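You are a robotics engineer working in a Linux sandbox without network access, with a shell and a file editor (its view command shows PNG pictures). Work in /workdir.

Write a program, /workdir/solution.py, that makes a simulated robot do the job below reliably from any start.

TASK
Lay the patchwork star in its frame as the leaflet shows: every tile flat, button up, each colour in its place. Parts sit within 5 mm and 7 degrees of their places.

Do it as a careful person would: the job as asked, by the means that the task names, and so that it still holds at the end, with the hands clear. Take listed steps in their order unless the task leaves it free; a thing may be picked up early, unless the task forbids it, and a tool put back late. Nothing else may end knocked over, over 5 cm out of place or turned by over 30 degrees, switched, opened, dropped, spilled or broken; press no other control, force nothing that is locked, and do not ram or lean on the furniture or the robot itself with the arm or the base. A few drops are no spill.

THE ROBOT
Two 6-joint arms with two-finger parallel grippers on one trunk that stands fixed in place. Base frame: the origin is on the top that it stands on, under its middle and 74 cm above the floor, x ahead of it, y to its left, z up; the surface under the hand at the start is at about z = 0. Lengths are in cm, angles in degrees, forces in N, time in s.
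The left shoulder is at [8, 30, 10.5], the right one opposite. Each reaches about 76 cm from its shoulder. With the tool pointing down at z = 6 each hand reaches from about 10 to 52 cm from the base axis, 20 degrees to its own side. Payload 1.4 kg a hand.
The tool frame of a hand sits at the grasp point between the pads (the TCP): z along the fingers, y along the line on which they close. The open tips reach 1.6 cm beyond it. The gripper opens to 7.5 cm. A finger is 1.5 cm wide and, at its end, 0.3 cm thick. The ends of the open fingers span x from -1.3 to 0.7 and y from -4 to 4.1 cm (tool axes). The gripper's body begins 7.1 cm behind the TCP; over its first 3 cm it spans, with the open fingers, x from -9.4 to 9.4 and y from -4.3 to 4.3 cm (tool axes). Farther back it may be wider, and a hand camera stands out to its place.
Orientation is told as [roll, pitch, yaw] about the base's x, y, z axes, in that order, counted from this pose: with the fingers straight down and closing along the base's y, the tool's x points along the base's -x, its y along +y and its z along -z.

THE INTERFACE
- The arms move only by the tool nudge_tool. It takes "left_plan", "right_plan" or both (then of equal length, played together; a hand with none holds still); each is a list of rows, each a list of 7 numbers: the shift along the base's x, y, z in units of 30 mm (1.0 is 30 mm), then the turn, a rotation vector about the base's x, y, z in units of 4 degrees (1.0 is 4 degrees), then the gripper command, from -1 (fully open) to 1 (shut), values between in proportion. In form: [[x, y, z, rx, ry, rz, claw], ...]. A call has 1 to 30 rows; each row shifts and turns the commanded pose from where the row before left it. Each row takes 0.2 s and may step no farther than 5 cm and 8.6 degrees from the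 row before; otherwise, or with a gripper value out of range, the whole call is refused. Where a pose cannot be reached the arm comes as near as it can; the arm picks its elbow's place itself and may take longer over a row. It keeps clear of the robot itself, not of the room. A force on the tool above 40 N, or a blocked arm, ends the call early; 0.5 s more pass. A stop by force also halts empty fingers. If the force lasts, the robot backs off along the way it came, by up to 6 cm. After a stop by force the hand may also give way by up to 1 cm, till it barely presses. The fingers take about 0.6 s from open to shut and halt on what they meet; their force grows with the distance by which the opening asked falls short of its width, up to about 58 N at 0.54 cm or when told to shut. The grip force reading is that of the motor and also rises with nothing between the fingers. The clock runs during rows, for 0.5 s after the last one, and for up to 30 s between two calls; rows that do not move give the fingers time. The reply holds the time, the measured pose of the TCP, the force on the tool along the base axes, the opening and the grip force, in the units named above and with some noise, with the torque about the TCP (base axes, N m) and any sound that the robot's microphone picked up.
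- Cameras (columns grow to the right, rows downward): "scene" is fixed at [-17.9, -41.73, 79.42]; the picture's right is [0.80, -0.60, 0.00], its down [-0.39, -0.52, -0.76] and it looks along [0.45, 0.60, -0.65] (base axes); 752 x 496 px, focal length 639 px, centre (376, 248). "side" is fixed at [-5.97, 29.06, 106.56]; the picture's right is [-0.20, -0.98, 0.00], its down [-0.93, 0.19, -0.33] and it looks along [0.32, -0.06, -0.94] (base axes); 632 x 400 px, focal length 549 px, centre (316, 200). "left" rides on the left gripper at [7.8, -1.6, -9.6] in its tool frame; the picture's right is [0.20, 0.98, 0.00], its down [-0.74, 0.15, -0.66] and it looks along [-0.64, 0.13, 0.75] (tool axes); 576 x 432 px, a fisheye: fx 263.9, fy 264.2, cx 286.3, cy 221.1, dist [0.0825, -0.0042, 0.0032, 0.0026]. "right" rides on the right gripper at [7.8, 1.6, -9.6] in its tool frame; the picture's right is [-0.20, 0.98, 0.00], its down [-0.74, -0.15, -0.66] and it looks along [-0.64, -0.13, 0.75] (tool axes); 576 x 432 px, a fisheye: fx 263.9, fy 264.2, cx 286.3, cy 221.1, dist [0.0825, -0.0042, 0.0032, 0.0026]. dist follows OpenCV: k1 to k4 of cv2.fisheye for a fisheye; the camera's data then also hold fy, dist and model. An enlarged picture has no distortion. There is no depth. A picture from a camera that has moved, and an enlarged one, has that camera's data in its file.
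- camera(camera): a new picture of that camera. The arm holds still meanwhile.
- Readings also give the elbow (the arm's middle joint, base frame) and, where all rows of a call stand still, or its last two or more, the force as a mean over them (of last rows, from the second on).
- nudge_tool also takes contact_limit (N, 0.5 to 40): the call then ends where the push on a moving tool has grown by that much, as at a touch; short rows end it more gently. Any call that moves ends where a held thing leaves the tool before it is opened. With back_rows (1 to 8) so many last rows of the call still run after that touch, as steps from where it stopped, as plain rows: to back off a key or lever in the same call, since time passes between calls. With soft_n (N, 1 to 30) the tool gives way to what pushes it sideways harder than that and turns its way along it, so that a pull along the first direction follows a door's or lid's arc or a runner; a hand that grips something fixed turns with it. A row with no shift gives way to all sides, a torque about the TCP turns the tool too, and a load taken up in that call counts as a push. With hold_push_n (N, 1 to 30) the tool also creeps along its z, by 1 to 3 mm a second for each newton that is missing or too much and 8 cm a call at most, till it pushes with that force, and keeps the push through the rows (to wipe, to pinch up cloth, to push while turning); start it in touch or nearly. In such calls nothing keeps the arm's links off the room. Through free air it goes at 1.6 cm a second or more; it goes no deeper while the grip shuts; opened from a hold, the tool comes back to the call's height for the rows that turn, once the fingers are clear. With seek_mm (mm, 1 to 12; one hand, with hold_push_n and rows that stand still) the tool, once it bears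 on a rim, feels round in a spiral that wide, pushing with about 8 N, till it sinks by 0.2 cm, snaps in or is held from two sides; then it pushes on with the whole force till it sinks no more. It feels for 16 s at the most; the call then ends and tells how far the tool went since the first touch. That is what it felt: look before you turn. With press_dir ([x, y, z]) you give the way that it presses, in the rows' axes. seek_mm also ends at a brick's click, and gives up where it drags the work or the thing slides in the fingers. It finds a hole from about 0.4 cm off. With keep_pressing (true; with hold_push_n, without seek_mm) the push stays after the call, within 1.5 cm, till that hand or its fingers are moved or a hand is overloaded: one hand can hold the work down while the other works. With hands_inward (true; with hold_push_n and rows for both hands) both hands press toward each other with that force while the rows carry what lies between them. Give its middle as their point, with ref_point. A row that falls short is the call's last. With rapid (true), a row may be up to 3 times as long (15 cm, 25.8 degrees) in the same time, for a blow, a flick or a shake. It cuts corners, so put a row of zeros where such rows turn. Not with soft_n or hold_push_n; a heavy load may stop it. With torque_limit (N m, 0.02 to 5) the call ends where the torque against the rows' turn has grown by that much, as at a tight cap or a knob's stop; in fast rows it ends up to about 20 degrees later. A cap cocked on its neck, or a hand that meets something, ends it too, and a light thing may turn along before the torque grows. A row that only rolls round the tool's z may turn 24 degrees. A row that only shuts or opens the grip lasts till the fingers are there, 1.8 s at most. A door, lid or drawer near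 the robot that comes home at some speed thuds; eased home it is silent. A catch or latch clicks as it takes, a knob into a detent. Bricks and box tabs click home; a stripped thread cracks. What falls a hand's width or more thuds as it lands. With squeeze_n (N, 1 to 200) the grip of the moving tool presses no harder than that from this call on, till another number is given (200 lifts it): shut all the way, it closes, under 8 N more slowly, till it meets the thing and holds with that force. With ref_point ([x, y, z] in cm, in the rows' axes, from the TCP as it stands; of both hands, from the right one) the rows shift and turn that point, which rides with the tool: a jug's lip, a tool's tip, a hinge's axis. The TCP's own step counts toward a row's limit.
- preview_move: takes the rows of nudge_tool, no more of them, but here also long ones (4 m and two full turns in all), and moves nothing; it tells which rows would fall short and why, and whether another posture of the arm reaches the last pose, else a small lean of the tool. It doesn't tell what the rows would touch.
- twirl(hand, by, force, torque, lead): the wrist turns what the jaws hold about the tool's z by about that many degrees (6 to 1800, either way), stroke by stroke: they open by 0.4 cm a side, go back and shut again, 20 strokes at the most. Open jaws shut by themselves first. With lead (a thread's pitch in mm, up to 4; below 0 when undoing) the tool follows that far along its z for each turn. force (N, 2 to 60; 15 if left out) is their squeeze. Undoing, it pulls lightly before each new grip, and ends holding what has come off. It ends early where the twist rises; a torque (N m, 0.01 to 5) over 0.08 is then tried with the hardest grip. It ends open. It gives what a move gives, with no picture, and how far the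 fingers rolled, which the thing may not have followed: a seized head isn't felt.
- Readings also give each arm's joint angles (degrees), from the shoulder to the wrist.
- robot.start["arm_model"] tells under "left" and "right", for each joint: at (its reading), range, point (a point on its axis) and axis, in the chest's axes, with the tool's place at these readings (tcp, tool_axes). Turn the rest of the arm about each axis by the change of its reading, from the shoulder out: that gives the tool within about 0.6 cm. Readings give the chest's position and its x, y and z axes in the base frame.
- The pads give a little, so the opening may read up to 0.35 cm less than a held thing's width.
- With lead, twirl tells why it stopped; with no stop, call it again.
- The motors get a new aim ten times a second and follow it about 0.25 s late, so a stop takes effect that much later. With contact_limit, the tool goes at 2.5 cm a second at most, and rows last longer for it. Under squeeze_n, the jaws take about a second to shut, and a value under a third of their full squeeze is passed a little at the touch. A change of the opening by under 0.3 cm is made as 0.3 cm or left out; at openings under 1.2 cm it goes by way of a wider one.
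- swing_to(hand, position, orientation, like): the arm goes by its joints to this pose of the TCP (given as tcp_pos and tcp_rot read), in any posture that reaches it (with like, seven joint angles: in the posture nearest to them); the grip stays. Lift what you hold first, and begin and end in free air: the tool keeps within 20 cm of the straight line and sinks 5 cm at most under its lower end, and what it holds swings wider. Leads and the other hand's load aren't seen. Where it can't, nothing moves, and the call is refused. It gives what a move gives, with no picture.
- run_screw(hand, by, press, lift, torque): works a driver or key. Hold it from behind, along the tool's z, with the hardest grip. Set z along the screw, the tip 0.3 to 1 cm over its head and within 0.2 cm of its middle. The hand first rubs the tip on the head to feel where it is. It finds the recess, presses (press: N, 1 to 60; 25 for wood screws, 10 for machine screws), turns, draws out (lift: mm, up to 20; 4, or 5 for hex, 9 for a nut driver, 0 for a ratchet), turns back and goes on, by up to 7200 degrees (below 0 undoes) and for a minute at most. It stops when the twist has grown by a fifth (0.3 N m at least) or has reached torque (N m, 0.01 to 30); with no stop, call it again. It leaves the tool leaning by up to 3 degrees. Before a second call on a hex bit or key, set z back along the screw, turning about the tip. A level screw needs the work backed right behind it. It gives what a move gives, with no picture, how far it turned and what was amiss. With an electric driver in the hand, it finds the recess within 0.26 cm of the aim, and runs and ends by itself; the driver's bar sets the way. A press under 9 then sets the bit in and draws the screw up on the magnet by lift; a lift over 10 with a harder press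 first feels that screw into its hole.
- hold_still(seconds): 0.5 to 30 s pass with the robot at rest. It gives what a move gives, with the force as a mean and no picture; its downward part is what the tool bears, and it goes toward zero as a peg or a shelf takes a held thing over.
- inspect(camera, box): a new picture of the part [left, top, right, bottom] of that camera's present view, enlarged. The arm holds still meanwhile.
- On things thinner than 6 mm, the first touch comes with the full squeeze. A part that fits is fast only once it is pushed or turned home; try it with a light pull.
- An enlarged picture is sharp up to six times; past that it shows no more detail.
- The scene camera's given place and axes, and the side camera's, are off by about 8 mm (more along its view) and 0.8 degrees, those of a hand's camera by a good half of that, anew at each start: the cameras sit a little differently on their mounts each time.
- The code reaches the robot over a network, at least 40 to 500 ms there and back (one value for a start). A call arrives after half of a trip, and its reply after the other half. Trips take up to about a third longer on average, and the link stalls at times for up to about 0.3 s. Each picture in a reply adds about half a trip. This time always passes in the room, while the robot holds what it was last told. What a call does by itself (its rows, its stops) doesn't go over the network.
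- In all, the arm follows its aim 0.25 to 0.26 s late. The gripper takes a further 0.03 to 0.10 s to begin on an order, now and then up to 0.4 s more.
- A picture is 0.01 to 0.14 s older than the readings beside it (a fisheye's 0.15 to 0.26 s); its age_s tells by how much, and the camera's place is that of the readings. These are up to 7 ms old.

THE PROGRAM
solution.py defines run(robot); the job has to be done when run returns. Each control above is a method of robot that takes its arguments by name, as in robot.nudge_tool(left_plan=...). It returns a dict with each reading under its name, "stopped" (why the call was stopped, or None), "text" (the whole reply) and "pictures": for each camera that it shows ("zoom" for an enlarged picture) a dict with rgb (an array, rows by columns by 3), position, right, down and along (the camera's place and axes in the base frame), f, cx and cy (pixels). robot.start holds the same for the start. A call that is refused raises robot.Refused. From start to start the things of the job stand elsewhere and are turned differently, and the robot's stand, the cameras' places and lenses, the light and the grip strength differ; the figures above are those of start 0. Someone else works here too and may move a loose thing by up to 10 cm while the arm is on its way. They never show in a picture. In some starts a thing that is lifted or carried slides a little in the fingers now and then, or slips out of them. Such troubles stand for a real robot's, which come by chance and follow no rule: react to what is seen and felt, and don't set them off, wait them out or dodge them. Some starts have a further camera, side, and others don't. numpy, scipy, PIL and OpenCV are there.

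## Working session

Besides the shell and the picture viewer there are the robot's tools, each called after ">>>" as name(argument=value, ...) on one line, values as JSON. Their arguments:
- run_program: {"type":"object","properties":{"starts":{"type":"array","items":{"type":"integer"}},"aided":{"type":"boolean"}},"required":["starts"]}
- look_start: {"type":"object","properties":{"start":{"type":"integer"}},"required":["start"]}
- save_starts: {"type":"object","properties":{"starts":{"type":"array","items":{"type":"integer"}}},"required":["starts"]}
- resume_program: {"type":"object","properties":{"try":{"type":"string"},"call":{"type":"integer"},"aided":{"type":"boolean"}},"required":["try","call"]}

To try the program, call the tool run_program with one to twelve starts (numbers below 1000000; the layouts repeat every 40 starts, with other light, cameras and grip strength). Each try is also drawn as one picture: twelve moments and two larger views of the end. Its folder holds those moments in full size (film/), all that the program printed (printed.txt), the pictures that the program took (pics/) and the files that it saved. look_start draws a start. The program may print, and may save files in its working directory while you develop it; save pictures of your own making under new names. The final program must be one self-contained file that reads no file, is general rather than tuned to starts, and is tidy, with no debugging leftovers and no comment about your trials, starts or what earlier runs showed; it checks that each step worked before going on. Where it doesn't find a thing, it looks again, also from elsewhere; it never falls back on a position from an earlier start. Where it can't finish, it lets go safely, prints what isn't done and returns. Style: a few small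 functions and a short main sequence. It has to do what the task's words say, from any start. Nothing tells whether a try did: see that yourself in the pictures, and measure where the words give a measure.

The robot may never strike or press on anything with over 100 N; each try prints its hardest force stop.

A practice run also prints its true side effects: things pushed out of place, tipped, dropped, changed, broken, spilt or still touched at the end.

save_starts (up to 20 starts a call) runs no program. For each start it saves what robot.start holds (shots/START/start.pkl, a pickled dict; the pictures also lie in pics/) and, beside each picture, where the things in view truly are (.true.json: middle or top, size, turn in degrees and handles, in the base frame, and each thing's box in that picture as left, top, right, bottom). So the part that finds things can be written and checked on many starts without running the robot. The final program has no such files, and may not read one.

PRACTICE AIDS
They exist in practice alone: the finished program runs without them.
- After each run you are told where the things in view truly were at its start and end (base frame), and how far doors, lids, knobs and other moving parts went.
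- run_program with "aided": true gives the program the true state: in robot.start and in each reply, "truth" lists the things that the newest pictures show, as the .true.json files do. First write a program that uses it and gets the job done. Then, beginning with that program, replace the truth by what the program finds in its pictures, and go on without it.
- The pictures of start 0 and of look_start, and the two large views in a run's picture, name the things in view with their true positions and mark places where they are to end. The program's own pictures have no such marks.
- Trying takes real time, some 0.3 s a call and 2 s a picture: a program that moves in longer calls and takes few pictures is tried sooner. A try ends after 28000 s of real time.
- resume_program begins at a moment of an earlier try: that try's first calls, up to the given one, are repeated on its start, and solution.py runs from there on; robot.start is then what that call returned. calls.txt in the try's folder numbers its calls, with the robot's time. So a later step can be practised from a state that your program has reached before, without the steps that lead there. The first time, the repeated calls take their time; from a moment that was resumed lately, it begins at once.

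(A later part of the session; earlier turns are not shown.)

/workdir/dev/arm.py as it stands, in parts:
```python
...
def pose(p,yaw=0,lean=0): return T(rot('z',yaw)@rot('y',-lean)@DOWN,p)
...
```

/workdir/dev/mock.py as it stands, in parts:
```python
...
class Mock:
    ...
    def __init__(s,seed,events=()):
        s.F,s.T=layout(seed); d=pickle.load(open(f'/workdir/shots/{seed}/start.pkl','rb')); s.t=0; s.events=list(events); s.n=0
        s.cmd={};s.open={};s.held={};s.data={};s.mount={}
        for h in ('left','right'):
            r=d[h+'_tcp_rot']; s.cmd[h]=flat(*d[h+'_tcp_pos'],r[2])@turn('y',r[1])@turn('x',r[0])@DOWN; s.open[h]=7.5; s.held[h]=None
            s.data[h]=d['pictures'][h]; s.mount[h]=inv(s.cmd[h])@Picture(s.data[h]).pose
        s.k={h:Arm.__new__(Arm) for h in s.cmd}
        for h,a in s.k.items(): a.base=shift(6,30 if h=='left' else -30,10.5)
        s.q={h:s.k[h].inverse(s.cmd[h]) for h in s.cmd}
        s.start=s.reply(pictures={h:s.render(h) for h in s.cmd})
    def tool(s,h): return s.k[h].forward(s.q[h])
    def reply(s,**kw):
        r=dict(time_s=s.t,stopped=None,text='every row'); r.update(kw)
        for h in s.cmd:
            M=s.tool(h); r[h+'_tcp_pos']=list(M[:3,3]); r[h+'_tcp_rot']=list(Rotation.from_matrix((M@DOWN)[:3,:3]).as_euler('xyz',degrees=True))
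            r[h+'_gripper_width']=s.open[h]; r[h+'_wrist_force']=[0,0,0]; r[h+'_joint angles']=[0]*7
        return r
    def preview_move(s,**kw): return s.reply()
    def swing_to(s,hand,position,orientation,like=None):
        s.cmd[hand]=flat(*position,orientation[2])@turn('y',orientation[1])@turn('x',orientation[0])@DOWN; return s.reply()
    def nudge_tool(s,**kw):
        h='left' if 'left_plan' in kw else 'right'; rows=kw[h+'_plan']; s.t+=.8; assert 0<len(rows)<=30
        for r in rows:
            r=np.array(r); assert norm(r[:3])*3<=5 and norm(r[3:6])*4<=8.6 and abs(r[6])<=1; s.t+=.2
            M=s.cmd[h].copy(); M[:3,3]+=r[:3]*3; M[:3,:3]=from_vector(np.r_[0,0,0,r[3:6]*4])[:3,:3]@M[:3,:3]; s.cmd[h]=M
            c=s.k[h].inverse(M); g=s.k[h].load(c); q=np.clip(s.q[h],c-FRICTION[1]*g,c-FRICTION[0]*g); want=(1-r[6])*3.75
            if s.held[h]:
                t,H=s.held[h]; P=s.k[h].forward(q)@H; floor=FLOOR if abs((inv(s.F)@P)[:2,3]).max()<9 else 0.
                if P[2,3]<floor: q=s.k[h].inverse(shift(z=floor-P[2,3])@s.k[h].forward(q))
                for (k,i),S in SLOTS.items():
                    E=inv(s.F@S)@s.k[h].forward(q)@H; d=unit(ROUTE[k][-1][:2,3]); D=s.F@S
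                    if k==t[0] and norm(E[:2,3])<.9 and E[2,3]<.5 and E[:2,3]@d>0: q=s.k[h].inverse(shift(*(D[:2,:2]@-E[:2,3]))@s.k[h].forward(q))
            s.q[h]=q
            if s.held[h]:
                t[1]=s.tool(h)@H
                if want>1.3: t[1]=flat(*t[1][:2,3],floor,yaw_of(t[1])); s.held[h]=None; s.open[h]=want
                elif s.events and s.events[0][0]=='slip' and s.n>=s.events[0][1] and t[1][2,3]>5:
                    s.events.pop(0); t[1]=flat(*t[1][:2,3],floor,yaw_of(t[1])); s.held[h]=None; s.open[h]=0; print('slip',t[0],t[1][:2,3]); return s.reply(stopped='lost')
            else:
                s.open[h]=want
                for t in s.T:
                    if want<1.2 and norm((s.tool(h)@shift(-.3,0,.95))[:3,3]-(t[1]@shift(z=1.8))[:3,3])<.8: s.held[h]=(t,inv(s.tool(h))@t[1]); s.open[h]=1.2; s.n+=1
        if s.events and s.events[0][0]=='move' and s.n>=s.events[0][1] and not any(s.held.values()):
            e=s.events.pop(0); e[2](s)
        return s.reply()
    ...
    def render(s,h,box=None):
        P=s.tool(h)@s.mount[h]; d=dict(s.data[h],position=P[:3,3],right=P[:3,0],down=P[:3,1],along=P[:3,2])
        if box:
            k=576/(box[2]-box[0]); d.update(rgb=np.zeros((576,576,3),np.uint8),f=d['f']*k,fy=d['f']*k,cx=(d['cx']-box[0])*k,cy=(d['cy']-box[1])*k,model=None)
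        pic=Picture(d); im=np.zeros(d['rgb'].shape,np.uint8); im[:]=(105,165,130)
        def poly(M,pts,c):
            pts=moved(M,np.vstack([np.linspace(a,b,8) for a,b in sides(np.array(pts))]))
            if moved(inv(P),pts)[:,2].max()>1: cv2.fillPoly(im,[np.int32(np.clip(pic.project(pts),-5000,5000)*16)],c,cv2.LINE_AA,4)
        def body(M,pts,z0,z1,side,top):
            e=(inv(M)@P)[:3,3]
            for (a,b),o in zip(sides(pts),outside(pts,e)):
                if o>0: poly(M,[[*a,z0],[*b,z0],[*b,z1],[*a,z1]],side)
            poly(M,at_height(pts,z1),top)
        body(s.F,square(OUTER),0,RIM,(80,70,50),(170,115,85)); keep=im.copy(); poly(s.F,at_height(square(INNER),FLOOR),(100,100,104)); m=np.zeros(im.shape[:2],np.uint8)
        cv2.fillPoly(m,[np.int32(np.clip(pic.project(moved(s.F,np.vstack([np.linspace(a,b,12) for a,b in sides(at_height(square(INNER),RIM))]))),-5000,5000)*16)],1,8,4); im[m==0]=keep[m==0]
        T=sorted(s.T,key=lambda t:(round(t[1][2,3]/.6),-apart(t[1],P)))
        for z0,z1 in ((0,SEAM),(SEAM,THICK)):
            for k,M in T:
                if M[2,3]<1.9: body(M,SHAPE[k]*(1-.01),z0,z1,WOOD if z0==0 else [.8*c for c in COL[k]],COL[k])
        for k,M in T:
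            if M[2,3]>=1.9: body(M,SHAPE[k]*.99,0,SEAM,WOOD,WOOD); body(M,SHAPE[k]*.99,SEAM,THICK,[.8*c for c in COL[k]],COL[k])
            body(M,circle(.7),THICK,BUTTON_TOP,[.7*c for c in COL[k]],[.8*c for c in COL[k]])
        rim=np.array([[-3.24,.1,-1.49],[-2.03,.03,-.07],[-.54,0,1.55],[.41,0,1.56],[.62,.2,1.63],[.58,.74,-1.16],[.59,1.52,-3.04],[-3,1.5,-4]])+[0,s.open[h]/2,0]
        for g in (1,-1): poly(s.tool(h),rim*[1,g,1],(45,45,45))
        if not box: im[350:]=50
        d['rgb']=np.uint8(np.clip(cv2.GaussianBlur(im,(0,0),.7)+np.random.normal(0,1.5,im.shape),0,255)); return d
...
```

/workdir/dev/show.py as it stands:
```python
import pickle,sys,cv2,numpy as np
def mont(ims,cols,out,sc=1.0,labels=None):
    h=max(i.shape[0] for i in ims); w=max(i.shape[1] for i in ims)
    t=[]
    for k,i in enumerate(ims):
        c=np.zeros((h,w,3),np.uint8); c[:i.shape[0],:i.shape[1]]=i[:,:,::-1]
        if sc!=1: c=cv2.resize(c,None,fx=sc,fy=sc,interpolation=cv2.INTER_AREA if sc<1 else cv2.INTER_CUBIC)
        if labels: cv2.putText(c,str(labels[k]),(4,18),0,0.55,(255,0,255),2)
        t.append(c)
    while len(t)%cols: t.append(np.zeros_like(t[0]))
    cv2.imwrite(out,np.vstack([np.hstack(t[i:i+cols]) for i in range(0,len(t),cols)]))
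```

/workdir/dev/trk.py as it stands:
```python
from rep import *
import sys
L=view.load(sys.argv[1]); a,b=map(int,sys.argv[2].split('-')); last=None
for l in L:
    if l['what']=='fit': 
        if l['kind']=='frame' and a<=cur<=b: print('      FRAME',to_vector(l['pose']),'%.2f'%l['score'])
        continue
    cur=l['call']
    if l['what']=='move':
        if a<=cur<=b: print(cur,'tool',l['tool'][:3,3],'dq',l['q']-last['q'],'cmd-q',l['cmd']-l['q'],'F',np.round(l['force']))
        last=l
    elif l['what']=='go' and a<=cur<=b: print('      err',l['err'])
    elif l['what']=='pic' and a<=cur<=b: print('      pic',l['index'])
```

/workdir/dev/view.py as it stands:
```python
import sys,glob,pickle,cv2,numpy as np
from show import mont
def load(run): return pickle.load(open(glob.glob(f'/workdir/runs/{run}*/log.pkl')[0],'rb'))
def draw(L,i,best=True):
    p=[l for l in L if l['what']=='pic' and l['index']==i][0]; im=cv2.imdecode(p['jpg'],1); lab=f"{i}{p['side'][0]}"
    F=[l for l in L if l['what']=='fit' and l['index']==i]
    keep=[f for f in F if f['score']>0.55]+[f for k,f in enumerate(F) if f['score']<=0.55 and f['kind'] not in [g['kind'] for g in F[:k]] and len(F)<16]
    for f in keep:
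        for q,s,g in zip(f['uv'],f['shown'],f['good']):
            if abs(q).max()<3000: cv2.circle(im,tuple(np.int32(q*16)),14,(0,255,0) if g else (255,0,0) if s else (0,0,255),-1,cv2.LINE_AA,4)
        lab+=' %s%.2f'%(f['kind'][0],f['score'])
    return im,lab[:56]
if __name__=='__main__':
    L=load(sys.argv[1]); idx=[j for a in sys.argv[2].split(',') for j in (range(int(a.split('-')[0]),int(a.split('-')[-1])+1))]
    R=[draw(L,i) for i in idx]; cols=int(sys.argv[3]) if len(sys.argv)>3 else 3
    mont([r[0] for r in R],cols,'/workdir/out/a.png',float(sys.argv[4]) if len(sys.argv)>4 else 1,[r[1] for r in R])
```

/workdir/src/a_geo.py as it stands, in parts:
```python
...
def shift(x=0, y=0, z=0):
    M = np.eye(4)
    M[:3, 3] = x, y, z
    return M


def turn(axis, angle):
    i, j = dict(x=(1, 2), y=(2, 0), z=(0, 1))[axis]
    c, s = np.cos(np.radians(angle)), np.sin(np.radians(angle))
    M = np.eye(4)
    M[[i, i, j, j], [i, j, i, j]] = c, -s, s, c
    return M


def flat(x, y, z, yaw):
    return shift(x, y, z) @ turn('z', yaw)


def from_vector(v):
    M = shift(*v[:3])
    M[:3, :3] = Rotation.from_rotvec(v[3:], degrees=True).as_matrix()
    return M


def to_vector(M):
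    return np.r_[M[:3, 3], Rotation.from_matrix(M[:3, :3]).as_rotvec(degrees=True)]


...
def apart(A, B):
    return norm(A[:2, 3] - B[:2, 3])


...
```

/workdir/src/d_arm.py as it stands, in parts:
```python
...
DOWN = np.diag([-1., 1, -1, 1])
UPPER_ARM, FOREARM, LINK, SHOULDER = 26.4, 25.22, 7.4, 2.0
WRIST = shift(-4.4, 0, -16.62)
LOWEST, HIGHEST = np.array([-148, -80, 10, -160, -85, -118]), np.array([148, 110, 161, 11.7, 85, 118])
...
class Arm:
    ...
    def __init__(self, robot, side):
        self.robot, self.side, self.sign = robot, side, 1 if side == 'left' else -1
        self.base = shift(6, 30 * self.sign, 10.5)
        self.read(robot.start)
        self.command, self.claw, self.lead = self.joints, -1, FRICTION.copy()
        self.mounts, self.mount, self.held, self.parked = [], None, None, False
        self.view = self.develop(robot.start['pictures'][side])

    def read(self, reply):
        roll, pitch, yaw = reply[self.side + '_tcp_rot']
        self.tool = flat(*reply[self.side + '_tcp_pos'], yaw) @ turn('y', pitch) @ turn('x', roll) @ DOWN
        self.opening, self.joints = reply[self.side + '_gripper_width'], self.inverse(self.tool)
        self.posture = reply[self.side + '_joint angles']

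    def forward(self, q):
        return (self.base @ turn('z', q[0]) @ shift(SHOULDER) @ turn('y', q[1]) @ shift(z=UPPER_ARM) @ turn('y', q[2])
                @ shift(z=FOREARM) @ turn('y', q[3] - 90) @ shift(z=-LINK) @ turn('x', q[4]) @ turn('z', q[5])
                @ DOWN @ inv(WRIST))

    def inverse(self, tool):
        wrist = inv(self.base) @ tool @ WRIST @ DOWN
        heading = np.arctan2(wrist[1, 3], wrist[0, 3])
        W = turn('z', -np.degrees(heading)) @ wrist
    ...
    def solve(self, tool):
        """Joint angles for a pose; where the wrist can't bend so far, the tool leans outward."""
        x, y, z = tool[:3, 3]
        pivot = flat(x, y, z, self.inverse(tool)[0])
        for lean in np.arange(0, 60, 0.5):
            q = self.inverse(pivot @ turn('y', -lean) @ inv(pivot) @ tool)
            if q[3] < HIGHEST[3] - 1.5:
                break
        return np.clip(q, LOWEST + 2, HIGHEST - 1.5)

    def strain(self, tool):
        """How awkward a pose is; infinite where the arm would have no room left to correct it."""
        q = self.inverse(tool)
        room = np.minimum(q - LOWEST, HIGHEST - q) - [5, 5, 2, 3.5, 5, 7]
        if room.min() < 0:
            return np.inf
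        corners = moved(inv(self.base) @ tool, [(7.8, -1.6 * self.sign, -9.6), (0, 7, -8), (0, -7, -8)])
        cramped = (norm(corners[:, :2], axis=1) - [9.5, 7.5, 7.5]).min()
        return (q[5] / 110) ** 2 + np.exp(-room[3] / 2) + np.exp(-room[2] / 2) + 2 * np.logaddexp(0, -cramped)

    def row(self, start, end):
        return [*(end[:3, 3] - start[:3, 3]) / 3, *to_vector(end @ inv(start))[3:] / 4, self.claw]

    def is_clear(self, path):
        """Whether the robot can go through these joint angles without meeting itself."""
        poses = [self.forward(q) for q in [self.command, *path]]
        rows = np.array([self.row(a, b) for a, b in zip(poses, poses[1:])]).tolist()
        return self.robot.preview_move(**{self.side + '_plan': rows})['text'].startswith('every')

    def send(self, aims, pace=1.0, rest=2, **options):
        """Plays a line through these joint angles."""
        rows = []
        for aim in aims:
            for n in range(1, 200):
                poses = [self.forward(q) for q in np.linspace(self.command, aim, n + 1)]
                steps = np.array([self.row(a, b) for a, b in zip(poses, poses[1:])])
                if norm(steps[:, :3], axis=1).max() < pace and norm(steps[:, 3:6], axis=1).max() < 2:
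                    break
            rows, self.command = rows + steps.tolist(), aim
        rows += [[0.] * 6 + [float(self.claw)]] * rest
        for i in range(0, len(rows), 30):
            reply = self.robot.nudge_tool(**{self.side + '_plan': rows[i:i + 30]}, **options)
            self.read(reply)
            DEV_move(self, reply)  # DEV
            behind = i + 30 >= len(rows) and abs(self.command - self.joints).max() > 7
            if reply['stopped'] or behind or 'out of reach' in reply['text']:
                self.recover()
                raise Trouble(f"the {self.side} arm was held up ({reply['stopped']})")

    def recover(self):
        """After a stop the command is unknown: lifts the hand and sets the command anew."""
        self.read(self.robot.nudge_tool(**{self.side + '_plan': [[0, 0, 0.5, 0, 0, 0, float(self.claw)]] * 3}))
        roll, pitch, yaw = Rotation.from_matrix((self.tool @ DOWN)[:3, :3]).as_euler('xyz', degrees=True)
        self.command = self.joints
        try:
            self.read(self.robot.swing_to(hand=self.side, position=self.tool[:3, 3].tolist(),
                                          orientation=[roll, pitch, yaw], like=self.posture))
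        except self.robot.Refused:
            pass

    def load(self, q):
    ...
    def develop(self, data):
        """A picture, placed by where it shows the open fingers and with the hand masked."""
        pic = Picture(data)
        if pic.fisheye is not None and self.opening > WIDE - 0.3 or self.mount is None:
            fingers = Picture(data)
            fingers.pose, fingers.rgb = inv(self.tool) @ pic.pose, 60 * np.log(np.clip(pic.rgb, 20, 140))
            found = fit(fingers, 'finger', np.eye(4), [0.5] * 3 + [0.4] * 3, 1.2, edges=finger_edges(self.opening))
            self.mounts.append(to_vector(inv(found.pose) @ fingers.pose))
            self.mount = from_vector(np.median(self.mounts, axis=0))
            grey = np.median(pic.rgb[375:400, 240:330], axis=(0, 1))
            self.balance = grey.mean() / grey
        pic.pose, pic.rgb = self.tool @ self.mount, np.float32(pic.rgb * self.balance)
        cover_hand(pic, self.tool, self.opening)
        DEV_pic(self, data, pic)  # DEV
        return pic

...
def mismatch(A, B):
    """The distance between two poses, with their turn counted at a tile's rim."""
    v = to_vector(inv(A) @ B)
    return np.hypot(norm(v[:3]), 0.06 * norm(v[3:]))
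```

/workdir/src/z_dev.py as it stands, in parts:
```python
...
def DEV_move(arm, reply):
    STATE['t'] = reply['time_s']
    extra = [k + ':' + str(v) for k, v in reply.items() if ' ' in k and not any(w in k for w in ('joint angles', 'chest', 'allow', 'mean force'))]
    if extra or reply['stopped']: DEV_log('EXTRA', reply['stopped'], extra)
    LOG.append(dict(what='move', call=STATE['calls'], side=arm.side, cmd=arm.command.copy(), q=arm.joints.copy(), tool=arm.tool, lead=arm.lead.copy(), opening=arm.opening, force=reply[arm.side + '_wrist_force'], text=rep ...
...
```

```bash
cd /workdir; grep -E "plan|hover|pregrasp|seat|TROUBLE" runs/012_start29/log.txt | cut -c1-170 | head -60; cat dev/rep.py; ls runs/012_start29; cat runs/012_start29/printed.txt | tail -20 | cut -c1-300
```

```text
[37 p9 t79] plan right 0.00 tried 1 lean 0 [ 32.53 -42.25  -0.26  -5.22] [-21.07   4.05  -6.79]
[40 p10 t87] hover [ 32.52 -44.65   0.04   3.58  -4.74  -4.77] 0.89 bias 0.01
[44 p11 t93] pregrasp [ 32.46 -44.83   0.39   2.47  -4.91  -4.36] 0.64 bias 0.07
[56 p14 t116] TROUBLE the frame is not to be seen
[69 p14 t141] plan right 0.15 tried 1 lean 0 [ 46.12 -49.5    0.13 176.7 ] [  1.73   2.7  -33.24]
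[72 p15 t146] TROUBLE the yellow tile is no longer where it lay
[76 p16 t150] plan right 0.23 tried 1 lean 0 [ 47.59 -52.27   0.68 176.79] [  1.6    3.17 -45.17]
[79 p17 t158] hover [ 46.87 -52.87   0.64  -6.84  -5.92 177.11] 0.84 bias 0.01
[82 p18 t162] pregrasp [ 46.61 -53.1    0.84  -8.01  -4.93 176.98] 0.51 bias 0.02
[103 p23 t198] TROUBLE the frame is not to be seen
[117 p23 t225] plan right 0.31 tried 1 lean 0 [ 30.2  -40.22  -0.27 174.15] [-20.92   3.61   4.23]
[120 p24 t231] TROUBLE the yellow tile is no longer where it lay
[121 p24 t231] plan right 0.31 tried 1 lean 0 [  40.43  -36.93    0.78 -178.58] [-17.26   0.88  -1.59]
[124 p25 t236] hover [  39.68  -36.29    0.2     4.06    3.81 -178.89] 0.95 bias 0.01
[127 p26 t240] pregrasp [  39.5   -36.79    0.17    5.78    4.98 -178.81] 0.59 bias -0.01
[136 p28 t256] TROUBLE the frame is not to be seen
[149 p28 t279] plan right 0.00 tried 1 lean 0 [ 26.09 -51.78  -0.29 -87.59] [-23.22   3.14   5.89]
[152 p29 t285] hover [ 25.03 -53.     0.28   4.86  -2.79 -87.64] 0.84 bias 0.00
[155 p30 t289] pregrasp [ 24.74 -53.22   0.27   4.4   -3.23 -87.57] 0.59 bias 0.00
[169 p35 t312] TROUBLE the frame is not to be seen
from lib import *
import view
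def DEV_fit(*a): pass
import lib; lib.DEV_fit=DEV_fit
def picof(L,i):
    p=[l for l in L if l['what']=='pic' and l['index']==i][0]
    pic=Picture(dict(p['data'],rgb=cv2.imdecode(p['jpg'],1))); pic.pose=p['pose']; pic.rgb=np.float32(pic.rgb*p['balance']); cover_hand(pic,p['tool'],p['opening']); pic.tool=p['tool']; pic.index=i; pic.truth=p['truth']
    return pic
def fits(L,i,kind=None): return [l for l in L if l['what']=='fit' and l['index']==i and kind in (None,l['kind'])]
calls.txt
film
film.png
log.pkl
log.txt
pics
printed.txt
solution.py
[56 p14 t116] TROUBLE the frame is not to be seen
[72 p15 t146] TROUBLE the yellow tile is no longer where it lay
[103 p23 t198] TROUBLE the frame is not to be seen
[120 p24 t231] TROUBLE the yellow tile is no longer where it lay
[136 p28 t256] TROUBLE the frame is not to be seen
[169 p35 t312] TROUBLE the frame is not to be seen
Not done: the frame is not to be seen. Still open: ['yellow', 'yellow', 'yellow', 'yellow', 'white', 'white', 'white', 'white', 'red', 'red', 'red', 'red', 'blue', 'blue', 'blue', 'blue', 'pink']
real 498 cpu 22 sim 342.2 {'preview_move': (36, 35), 'nudge_tool': (114, 372), 'camera': (17, 36), 'inspect': (17, 33)} from 03:06:27
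```

```bash
cd /workdir/dev; grep -n -B3 -A3 "held up" ../runs/012_start0/log.txt | cut -c1-200 | head -40; timeout 100 python trk.py 012_start0 340-350; cat lib.py
```

```text
117-[340 p94 t501] laid y2:0.8/0.9[-0.02  0.23  0.16] w1:1.0/1.0[0.01 0.06 0.11] w0:0.9/0.9[-0.13  0.03  0.23]
118-[341 p94 t501] plan left 0.71 tried 1 lean 0 [11.67 42.39  0.28  0.67] [-19.29   0.23  31.54]
119-[343 p94 t508] EXTRA stopped in row 30 (left hand): the arm was blocked (arm near the robot's body); the commanded pose is now the measured one ['stops so far:1', "stopped in row 30 (left hand):th
120:[345 p94 t508] TROUBLE the left arm was held up (stopped in row 30 (left hand): the arm was blocked (arm near the robot's body); the commanded pose is now the measured one)
121-[347 p94 t514] EXTRA None ['stops so far:1']
122-[348 p95 t514] search [12. 48.] [0, 2, 4, 3, 0]
123-[374 p95 t524] EXTRA None ['stops so far:1']
--
415-[707 p178 t1018] held [  -0.17    0.01   -2.65   -7.43    1.67 -164.82] 0.60
416-[708 p179 t1018] still 0.70
417-[710 p179 t1022] EXTRA None ['stops so far:1']
418:[712 p179 t1022] TROUBLE the right arm was held up (None)
419-[714 p179 t1030] EXTRA None ['stops so far:1']
420-[715 p179 t1031] EXTRA None ['stops so far:1']
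421-[716 p179 t1033] EXTRA None ['stops so far:1']
--
502-[807 p196 t1191] still 0.55
503-[808 p197 t1191] held [   0.01    0.02   -2.67  -12.33    2.44 -164.89] 0.48
504-[810 p197 t1196] EXTRA stopped in row 11 (right hand): the force on the tool passed its limit at 40 N (the readings are from after the stop); the commanded pose is now the measured one ['stops so 
505:[812 p197 t1196] TROUBLE the right arm was held up (stopped in row 11 (right hand): the force on the tool passed its limit at 40 N (the readings are from after the stop); the commanded pose is now
506-[814 p197 t1203] EXTRA None ['stops so far:2, the hardest at 40 N']
507-[815 p197 t1205] EXTRA None ['stops so far:2, the hardest at 40 N']
508-[816 p197 t1206] EXTRA None ['stops so far:2, the hardest at 40 N']
      pic 94
      FRAME [29.18 23.52 -0.17  1.41 -1.14  4.19] 0.87
343 tool [11.69 42.01  7.91] dq [ 76.47 -18.78  15.79   5.76   0.63  54.43] cmd-q [ 0.99  0.27  1.88 -2.18 -1.31 -0.74] F [ 0. -2. -2.]
347 tool [12.14 47.98 14.96] dq [ -1.67  13.83 -26.06  11.42  -1.7  -32.34] cmd-q [ 0.39  0.98 -1.26 -0.72 -0.89 -0.69] F [ 1. -6. -4.]
      pic 95
import sys,glob,pickle,json,time
DEBUG={}
for f in sorted(glob.glob('/workdir/src/[a-y]_*.py')): exec(compile(open(f).read(),f,'exec'))
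from show import mont
np.set_printoptions(suppress=True,linewidth=220,precision=2)
def overlay(pic,sc=1,im=None):
    d=DEBUG
    if im is None:
        im=np.uint8(np.clip(pic.rgb*(0.6+0.4*pic.clear[...,None]),0,255)); im=cv2.resize(im,None,fx=sc,fy=sc,interpolation=cv2.INTER_CUBIC)
    for p,q,s,g in zip(d['uv'],d['seen'].uv,d['seen'].shown,d['good']):
        if abs(p).max()>3000: continue
        cv2.circle(im,tuple(np.int32(((p+0.5)*sc-0.5)*16)),16,(0,255,0) if g else (255,0,0) if s else (0,0,255),-1,cv2.LINE_AA,4)
    return im
def truth(s):
    th={}
    for f in glob.glob(f'/workdir/shots/{s}/pics/*.true.json'):
        for t in json.load(open(f))['things']: th[tuple(t['centre'])]=t
    return list(th.values())
DOWN4=np.diag([-1.,1,-1,1])
def toolof(d,side):
    r=d[side+'_tcp_rot']; return shift(*d[side+'_tcp_pos'])@turn('z',r[2])@turn('y',r[1])@turn('x',r[0])@DOWN4
def mountof(data,d,side):
    p=Picture(data); p.pose=inv(toolof(d,side))@p.pose; p.rgb=60*np.log(np.clip(p.rgb,20,140))
    r=fit(p,'finger',np.eye(4),[.5,.5,.5,.4,.4,.4],1.2,edges=finger_edges(d[side+'_gripper_width']))
    return inv(r.pose)@p.pose
def prep(data,d,side,mount):
    p=Picture(data); t=toolof(d,side); p.pose=t@mount; cover_hand(p,t,d[side+'_gripper_width']); return p
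```

```bash
cd /workdir; sed -n 338,348p runs/012_start0/calls.txt | cut -c1-600; grep -n -B4 -A3 "held up" runs/012_start22/log.txt | cut -c1-200 | head -40
```

```text
338 498.8 s nudge_tool
339 500.9 s nudge_tool
340 501.1 s camera
341 501.7 s preview_move
342 501.9 s preview_move
343 508.5 s nudge_tool
344 509.8 s nudge_tool
345 510.7 s swing_to
346 510.9 s preview_move
347 514.2 s nudge_tool
348 514.3 s camera
141-[462 p116 t692] laid y0:0.6/0.6[ 0.11 -0.04  0.28] y3:0.4/0.4[-0.03  0.09  0.32] y2:0.9/1.0[-0.    0.02  0.11]
142-[467 p116 t692] plan right 0.13 tried 3 lean 0 [ 10.85  13.61   0.26 -24.17] [ 2.4   0.63 -2.33]
143-[470 p117 t698] hover [ 11.82  13.73   0.16  -2.14   1.4  -25.77] 0.92 bias 0.00
144-[472 p117 t702] EXTRA None ["right hand out of reach, approached as far as the arm can:row 3 (row 3: the arm would meet the robot's body; short by 0.5 cm and 0.0 degrees)"]
145:[474 p117 t702] TROUBLE the right arm was held up (None)
146-[481 p117 t718] plan left 0.13 tried 1 lean 0 [31.64 25.11  0.43 93.64] [-21.83  -0.6  -26.93]
147-[484 p118 t722] hover [32.2  25.53  0.24 -1.09  0.24 93.1 ] 0.95 bias -0.01
148-[487 p119 t726] pregrasp [32.16 25.62  0.27 -1.32  0.23 93.19] 0.70 bias 0.00
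```

```bash
cd /workdir; cp -r src src_bak3; python - <<'EOF'
import re
p='src/d_arm.py'; s=open(p).read()
def rep(a,b,cnt=1):
    global s
    assert s.count(a)>=1,a
    s=s.replace(a,b,cnt)
rep('''        self.base = shift(6, 30 * self.sign, 10.5)
        self.read(robot.start)
''','''        self.base, self.tilt = shift(6, 30 * self.sign, 10.5), np.eye(4)
        self.read(robot.start)
''')
rep('''        self.tool = flat(*reply[self.side + '_tcp_pos'], yaw) @ turn('y', pitch) @ turn('x', roll) @ DOWN
        self.opening, self.joints = reply[self.side + '_gripper_width'], self.inverse(self.tool)
        self.posture = reply[self.side + '_joint angles']

    def forward(self, q):
        return (self.base @ turn('z', q[0]) @ shift(SHOULDER) @ turn('y', q[1]) @ shift(z=UPPER_ARM) @ turn('y', q[2])
                @ shift(z=FOREARM) @ turn('y', q[3] - 90) @ shift(z=-LINK) @ turn('x', q[4]) @ turn('z', q[5])
                @ DOWN @ inv(WRIST))

    def inverse(self, tool):
        wrist = inv(self.base) @ tool @ WRIST @ DOWN
''','''        reading = flat(*reply[self.side + '_tcp_pos'], yaw) @ turn('y', pitch) @ turn('x', roll) @ DOWN
        self.tool = self.swivel(reading, self.tilt)
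        self.opening, self.joints = reply[self.side + '_gripper_width'], self.inverse(self.tool)
        self.posture = reply[self.side + '_joint angles']

    def facing(self, pose):
        """Level axes at a pose, with x pointing away from the arm's base."""
        x, y = pose[:2, 3] - self.base[:2, 3]
        return flat(*pose[:3, 3], np.degrees(np.arctan2(y, x)))

    def swivel(self, tool, rotation):
        pivot = self.facing(tool)
        return pivot @ rotation @ inv(pivot) @ tool

    def level(self, pose):
        """Learns from a thing that lies flat how the hand truly leans; gives the thing's corrected pose."""
        x, y, _ = np.degrees((inv(self.facing(self.tool)) @ pose)[:3, 2])
        before, self.tilt = self.tool, from_vector(to_vector(self.tilt) * [0, 0, 0, 1, 1, 0] + [0, 0, 0, y, -x, 0])
        self.tool = self.forward(self.joints)
        return self.tool @ inv(before) @ pose

    def reading(self, q):
        """The tool's pose as the robot reckons it."""
        return (self.base @ turn('z', q[0]) @ shift(SHOULDER) @ turn('y', q[1]) @ shift(z=UPPER_ARM) @ turn('y', q[2])
                @ shift(z=FOREARM) @ turn('y', q[3] - 90) @ shift(z=-LINK) @ turn('x', q[4]) @ turn('z', q[5])
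                @ DOWN @ inv(WRIST))

    def forward(self, q):
        return self.swivel(self.reading(q), self.tilt)

    def inverse(self, tool):
        wrist = inv(self.base) @ self.swivel(tool, self.tilt.T) @ WRIST @ DOWN
''')
rep('''        """Joint angles for a pose; where the wrist can't bend so far, the tool leans outward."""
        x, y, z = tool[:3, 3]
        pivot = flat(x, y, z, self.inverse(tool)[0])
        for lean in np.arange(0, 60, 0.5):
            q = self.inverse(pivot @ turn('y', -lean) @ inv(pivot) @ tool)
            if q[3] < HIGHEST[3] - 1.5:
                break
        return np.clip(q, LOWEST + 2, HIGHEST - 1.5)
''','''        """Joint angles for a pose; where the arm can't stretch or bend so far, the tool leans outward."""
        for lean in np.arange(0, 60, 0.5):
            q = self.inverse(self.swivel(tool, turn('y', -lean)))
            if q[3] < HIGHEST[3] - 1.5 and q[2] > LOWEST[2] + 2:
                break
        return np.clip(q, LOWEST + 2, HIGHEST - 1.5)

    def reaches(self, tool):
        return mismatch(self.forward(self.solve(tool)), tool) < 0.2
''')
rep('''        cramped = (norm(corners[:, :2], axis=1) - [9.5, 7.5, 7.5]).min()
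        return (q[5] / 110) ** 2 + np.exp(-room[3] / 2) + np.exp(-room[2] / 2) + 2 * np.logaddexp(0, -cramped)

    def row(self, start, end):
        return [*(end[:3, 3] - start[:3, 3]) / 3, *to_vector(end @ inv(start))[3:] / 4, self.claw]

    def is_clear(self, path):
        """Whether the robot can go through these joint angles without meeting itself."""
        poses = [self.forward(q) for q in [self.command, *path]]
        rows = np.array([self.row(a, b) for a, b in zip(poses, poses[1:])]).tolist()
        return self.robot.preview_move(**{self.side + '_plan': rows})['text'].startswith('every')
''','''        other_base = shift(y=-60 * self.sign) @ self.base
        gaps = np.r_[(norm(corners[:, :2], axis=1) - [9.5, 7.5, 7.5]).min(), (apart(tool, other_base) - 20) / 2]
        return ((q[5] / 110) ** 2 + (max(apart(tool, self.base) - 30, 0) / 25) ** 2 + np.exp(-room[2:4] / 2).sum()
                + 2 * np.logaddexp(0, -gaps).sum())

    def rows(self, path):
        poses = [self.reading(q) for q in path]
        return np.array([[*(b[:3, 3] - a[:3, 3]) / 3, *to_vector(b @ inv(a))[3:] / 4, self.claw]
                         for a, b in zip(poses, poses[1:])])

    def is_clear(self, path):
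        """Whether the robot can go through these joint angles without meeting itself."""
        rows = self.rows([self.command, *path]).tolist()
        return self.robot.preview_move(**{self.side + '_plan': rows})['text'].startswith('every')
''')
rep('''        """Plays a line through these joint angles."""
        rows = []
        for aim in aims:
            for n in range(1, 200):
                poses = [self.forward(q) for q in np.linspace(self.command, aim, n + 1)]
                steps = np.array([self.row(a, b) for a, b in zip(poses, poses[1:])])
                if norm(steps[:, :3], axis=1).max() < pace and norm(steps[:, 3:6], axis=1).max() < 2:
                    break
''','''        """Plays a line through these joint angles, more slowly at its end and near the arm's base."""
        rows = []
        for i, aim in enumerate(aims, 1):
            wary = i == len(aims) or min(apart(self.reading(q), self.base) for q in (self.command, aim)) < 18
            for n in range(1, 200):
                steps = self.rows(np.linspace(self.command, aim, n + 1))
                if (norm(steps[:, :3], axis=1).max() < min(pace, 0.4 if wary else 1)
                        and norm(steps[:, 3:6], axis=1).max() < 2):
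                    break
''')
rep('''Rotation.from_matrix((self.tool @ DOWN)[:3, :3]).as_euler('xyz', degrees=True)
        self.command = self.joints
        try:
            self.read(self.robot.swing_to(hand=self.side, position=self.tool[:3, 3].tolist(),
                                          orientation=[roll, pitch, yaw], like=self.posture))
        except self.robot.Refused:
            pass
''','''Rotation.from_matrix((self.reading(self.joints) @ DOWN)[:3, :3]).as_euler('xyz', degrees=True)
        self.command = self.joints
        with suppress(self.robot.Refused):
            self.read(self.robot.swing_to(hand=self.side, position=self.tool[:3, 3].tolist(),
                                          orientation=[roll, pitch, yaw], like=self.posture))
''')
rep('''            fingers.pose, fingers.rgb = inv(self.tool) @ pic.pose, 60 * np.log(np.clip(pic.rgb, 20, 140))
''','''            fingers.pose = inv(self.reading(self.joints)) @ pic.pose
            fingers.rgb = 60 * np.log(np.clip(pic.rgb, 20, 140))
''')
rep('''        pic.pose, pic.rgb = self.tool @ self.mount, np.float32(pic.rgb * self.balance)
''','''        pic.arm, pic.pose, pic.rgb = self, self.tool @ self.mount, np.float32(pic.rgb * self.balance)
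''')
open(p,'w').write(s)
p='src/z_dev.py'; s=open(p).read()
rep("('joint angles', 'chest', 'allow', 'mean force')","('joint angles', 'chest', 'allow', 'mean force', 'stops so far')")
open(p,'w').write(s)
p='dev/mock.py'; s=open(p).read()
rep("for h,a in s.k.items(): a.base=shift(6,30 if h=='left' else -30,10.5)","for h,a in s.k.items(): a.base=shift(6,30 if h=='left' else -30,10.5); a.tilt=np.eye(4)")
rep("P=s.tool(h)@s.mount[h]; d=dict(s.data[h],position=P[:3,3],right=P[:3,0],down=P[:3,1],along=P[:3,2])","P=s.tool(h)@s.mount[h]; Q=s.read(h)@s.mount[h]; d=dict(s.data[h],position=Q[:3,3],right=Q[:3,0],down=Q[:3,1],along=Q[:3,2])")
rep("    def tool(s,h): return s.k[h].forward(s.q[h])","    def tool(s,h): return s.k[h].forward(s.q[h])\n    def read(s,h): return s.k[h].reading(s.q[h])")
rep("M=s.tool(h); r[h+'_tcp_pos']","M=s.read(h); r[h+'_tcp_pos']")
rep("        s.start=s.reply(","        for h,a in s.k.items(): a.tilt=from_vector(np.r_[0,0,0,np.random.default_rng(seed+len(h)).normal(0,3,2),0])\n        s.start=s.reply(")
rep("c=s.k[h].inverse(M);","c=s.k[h].inverse(s.k[h].swivel(M,s.k[h].tilt));")
open(p,'w').write(s)
EOF
sed -n 1,60p src/d_arm.py | head -5
```

```text
# ---------------------------------------------------------------- the arms

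DOWN = np.diag([-1., 1, -1, 1])
UPPER_ARM, FOREARM, LINK, SHOULDER = 26.4, 25.22, 7.4, 2.0
```

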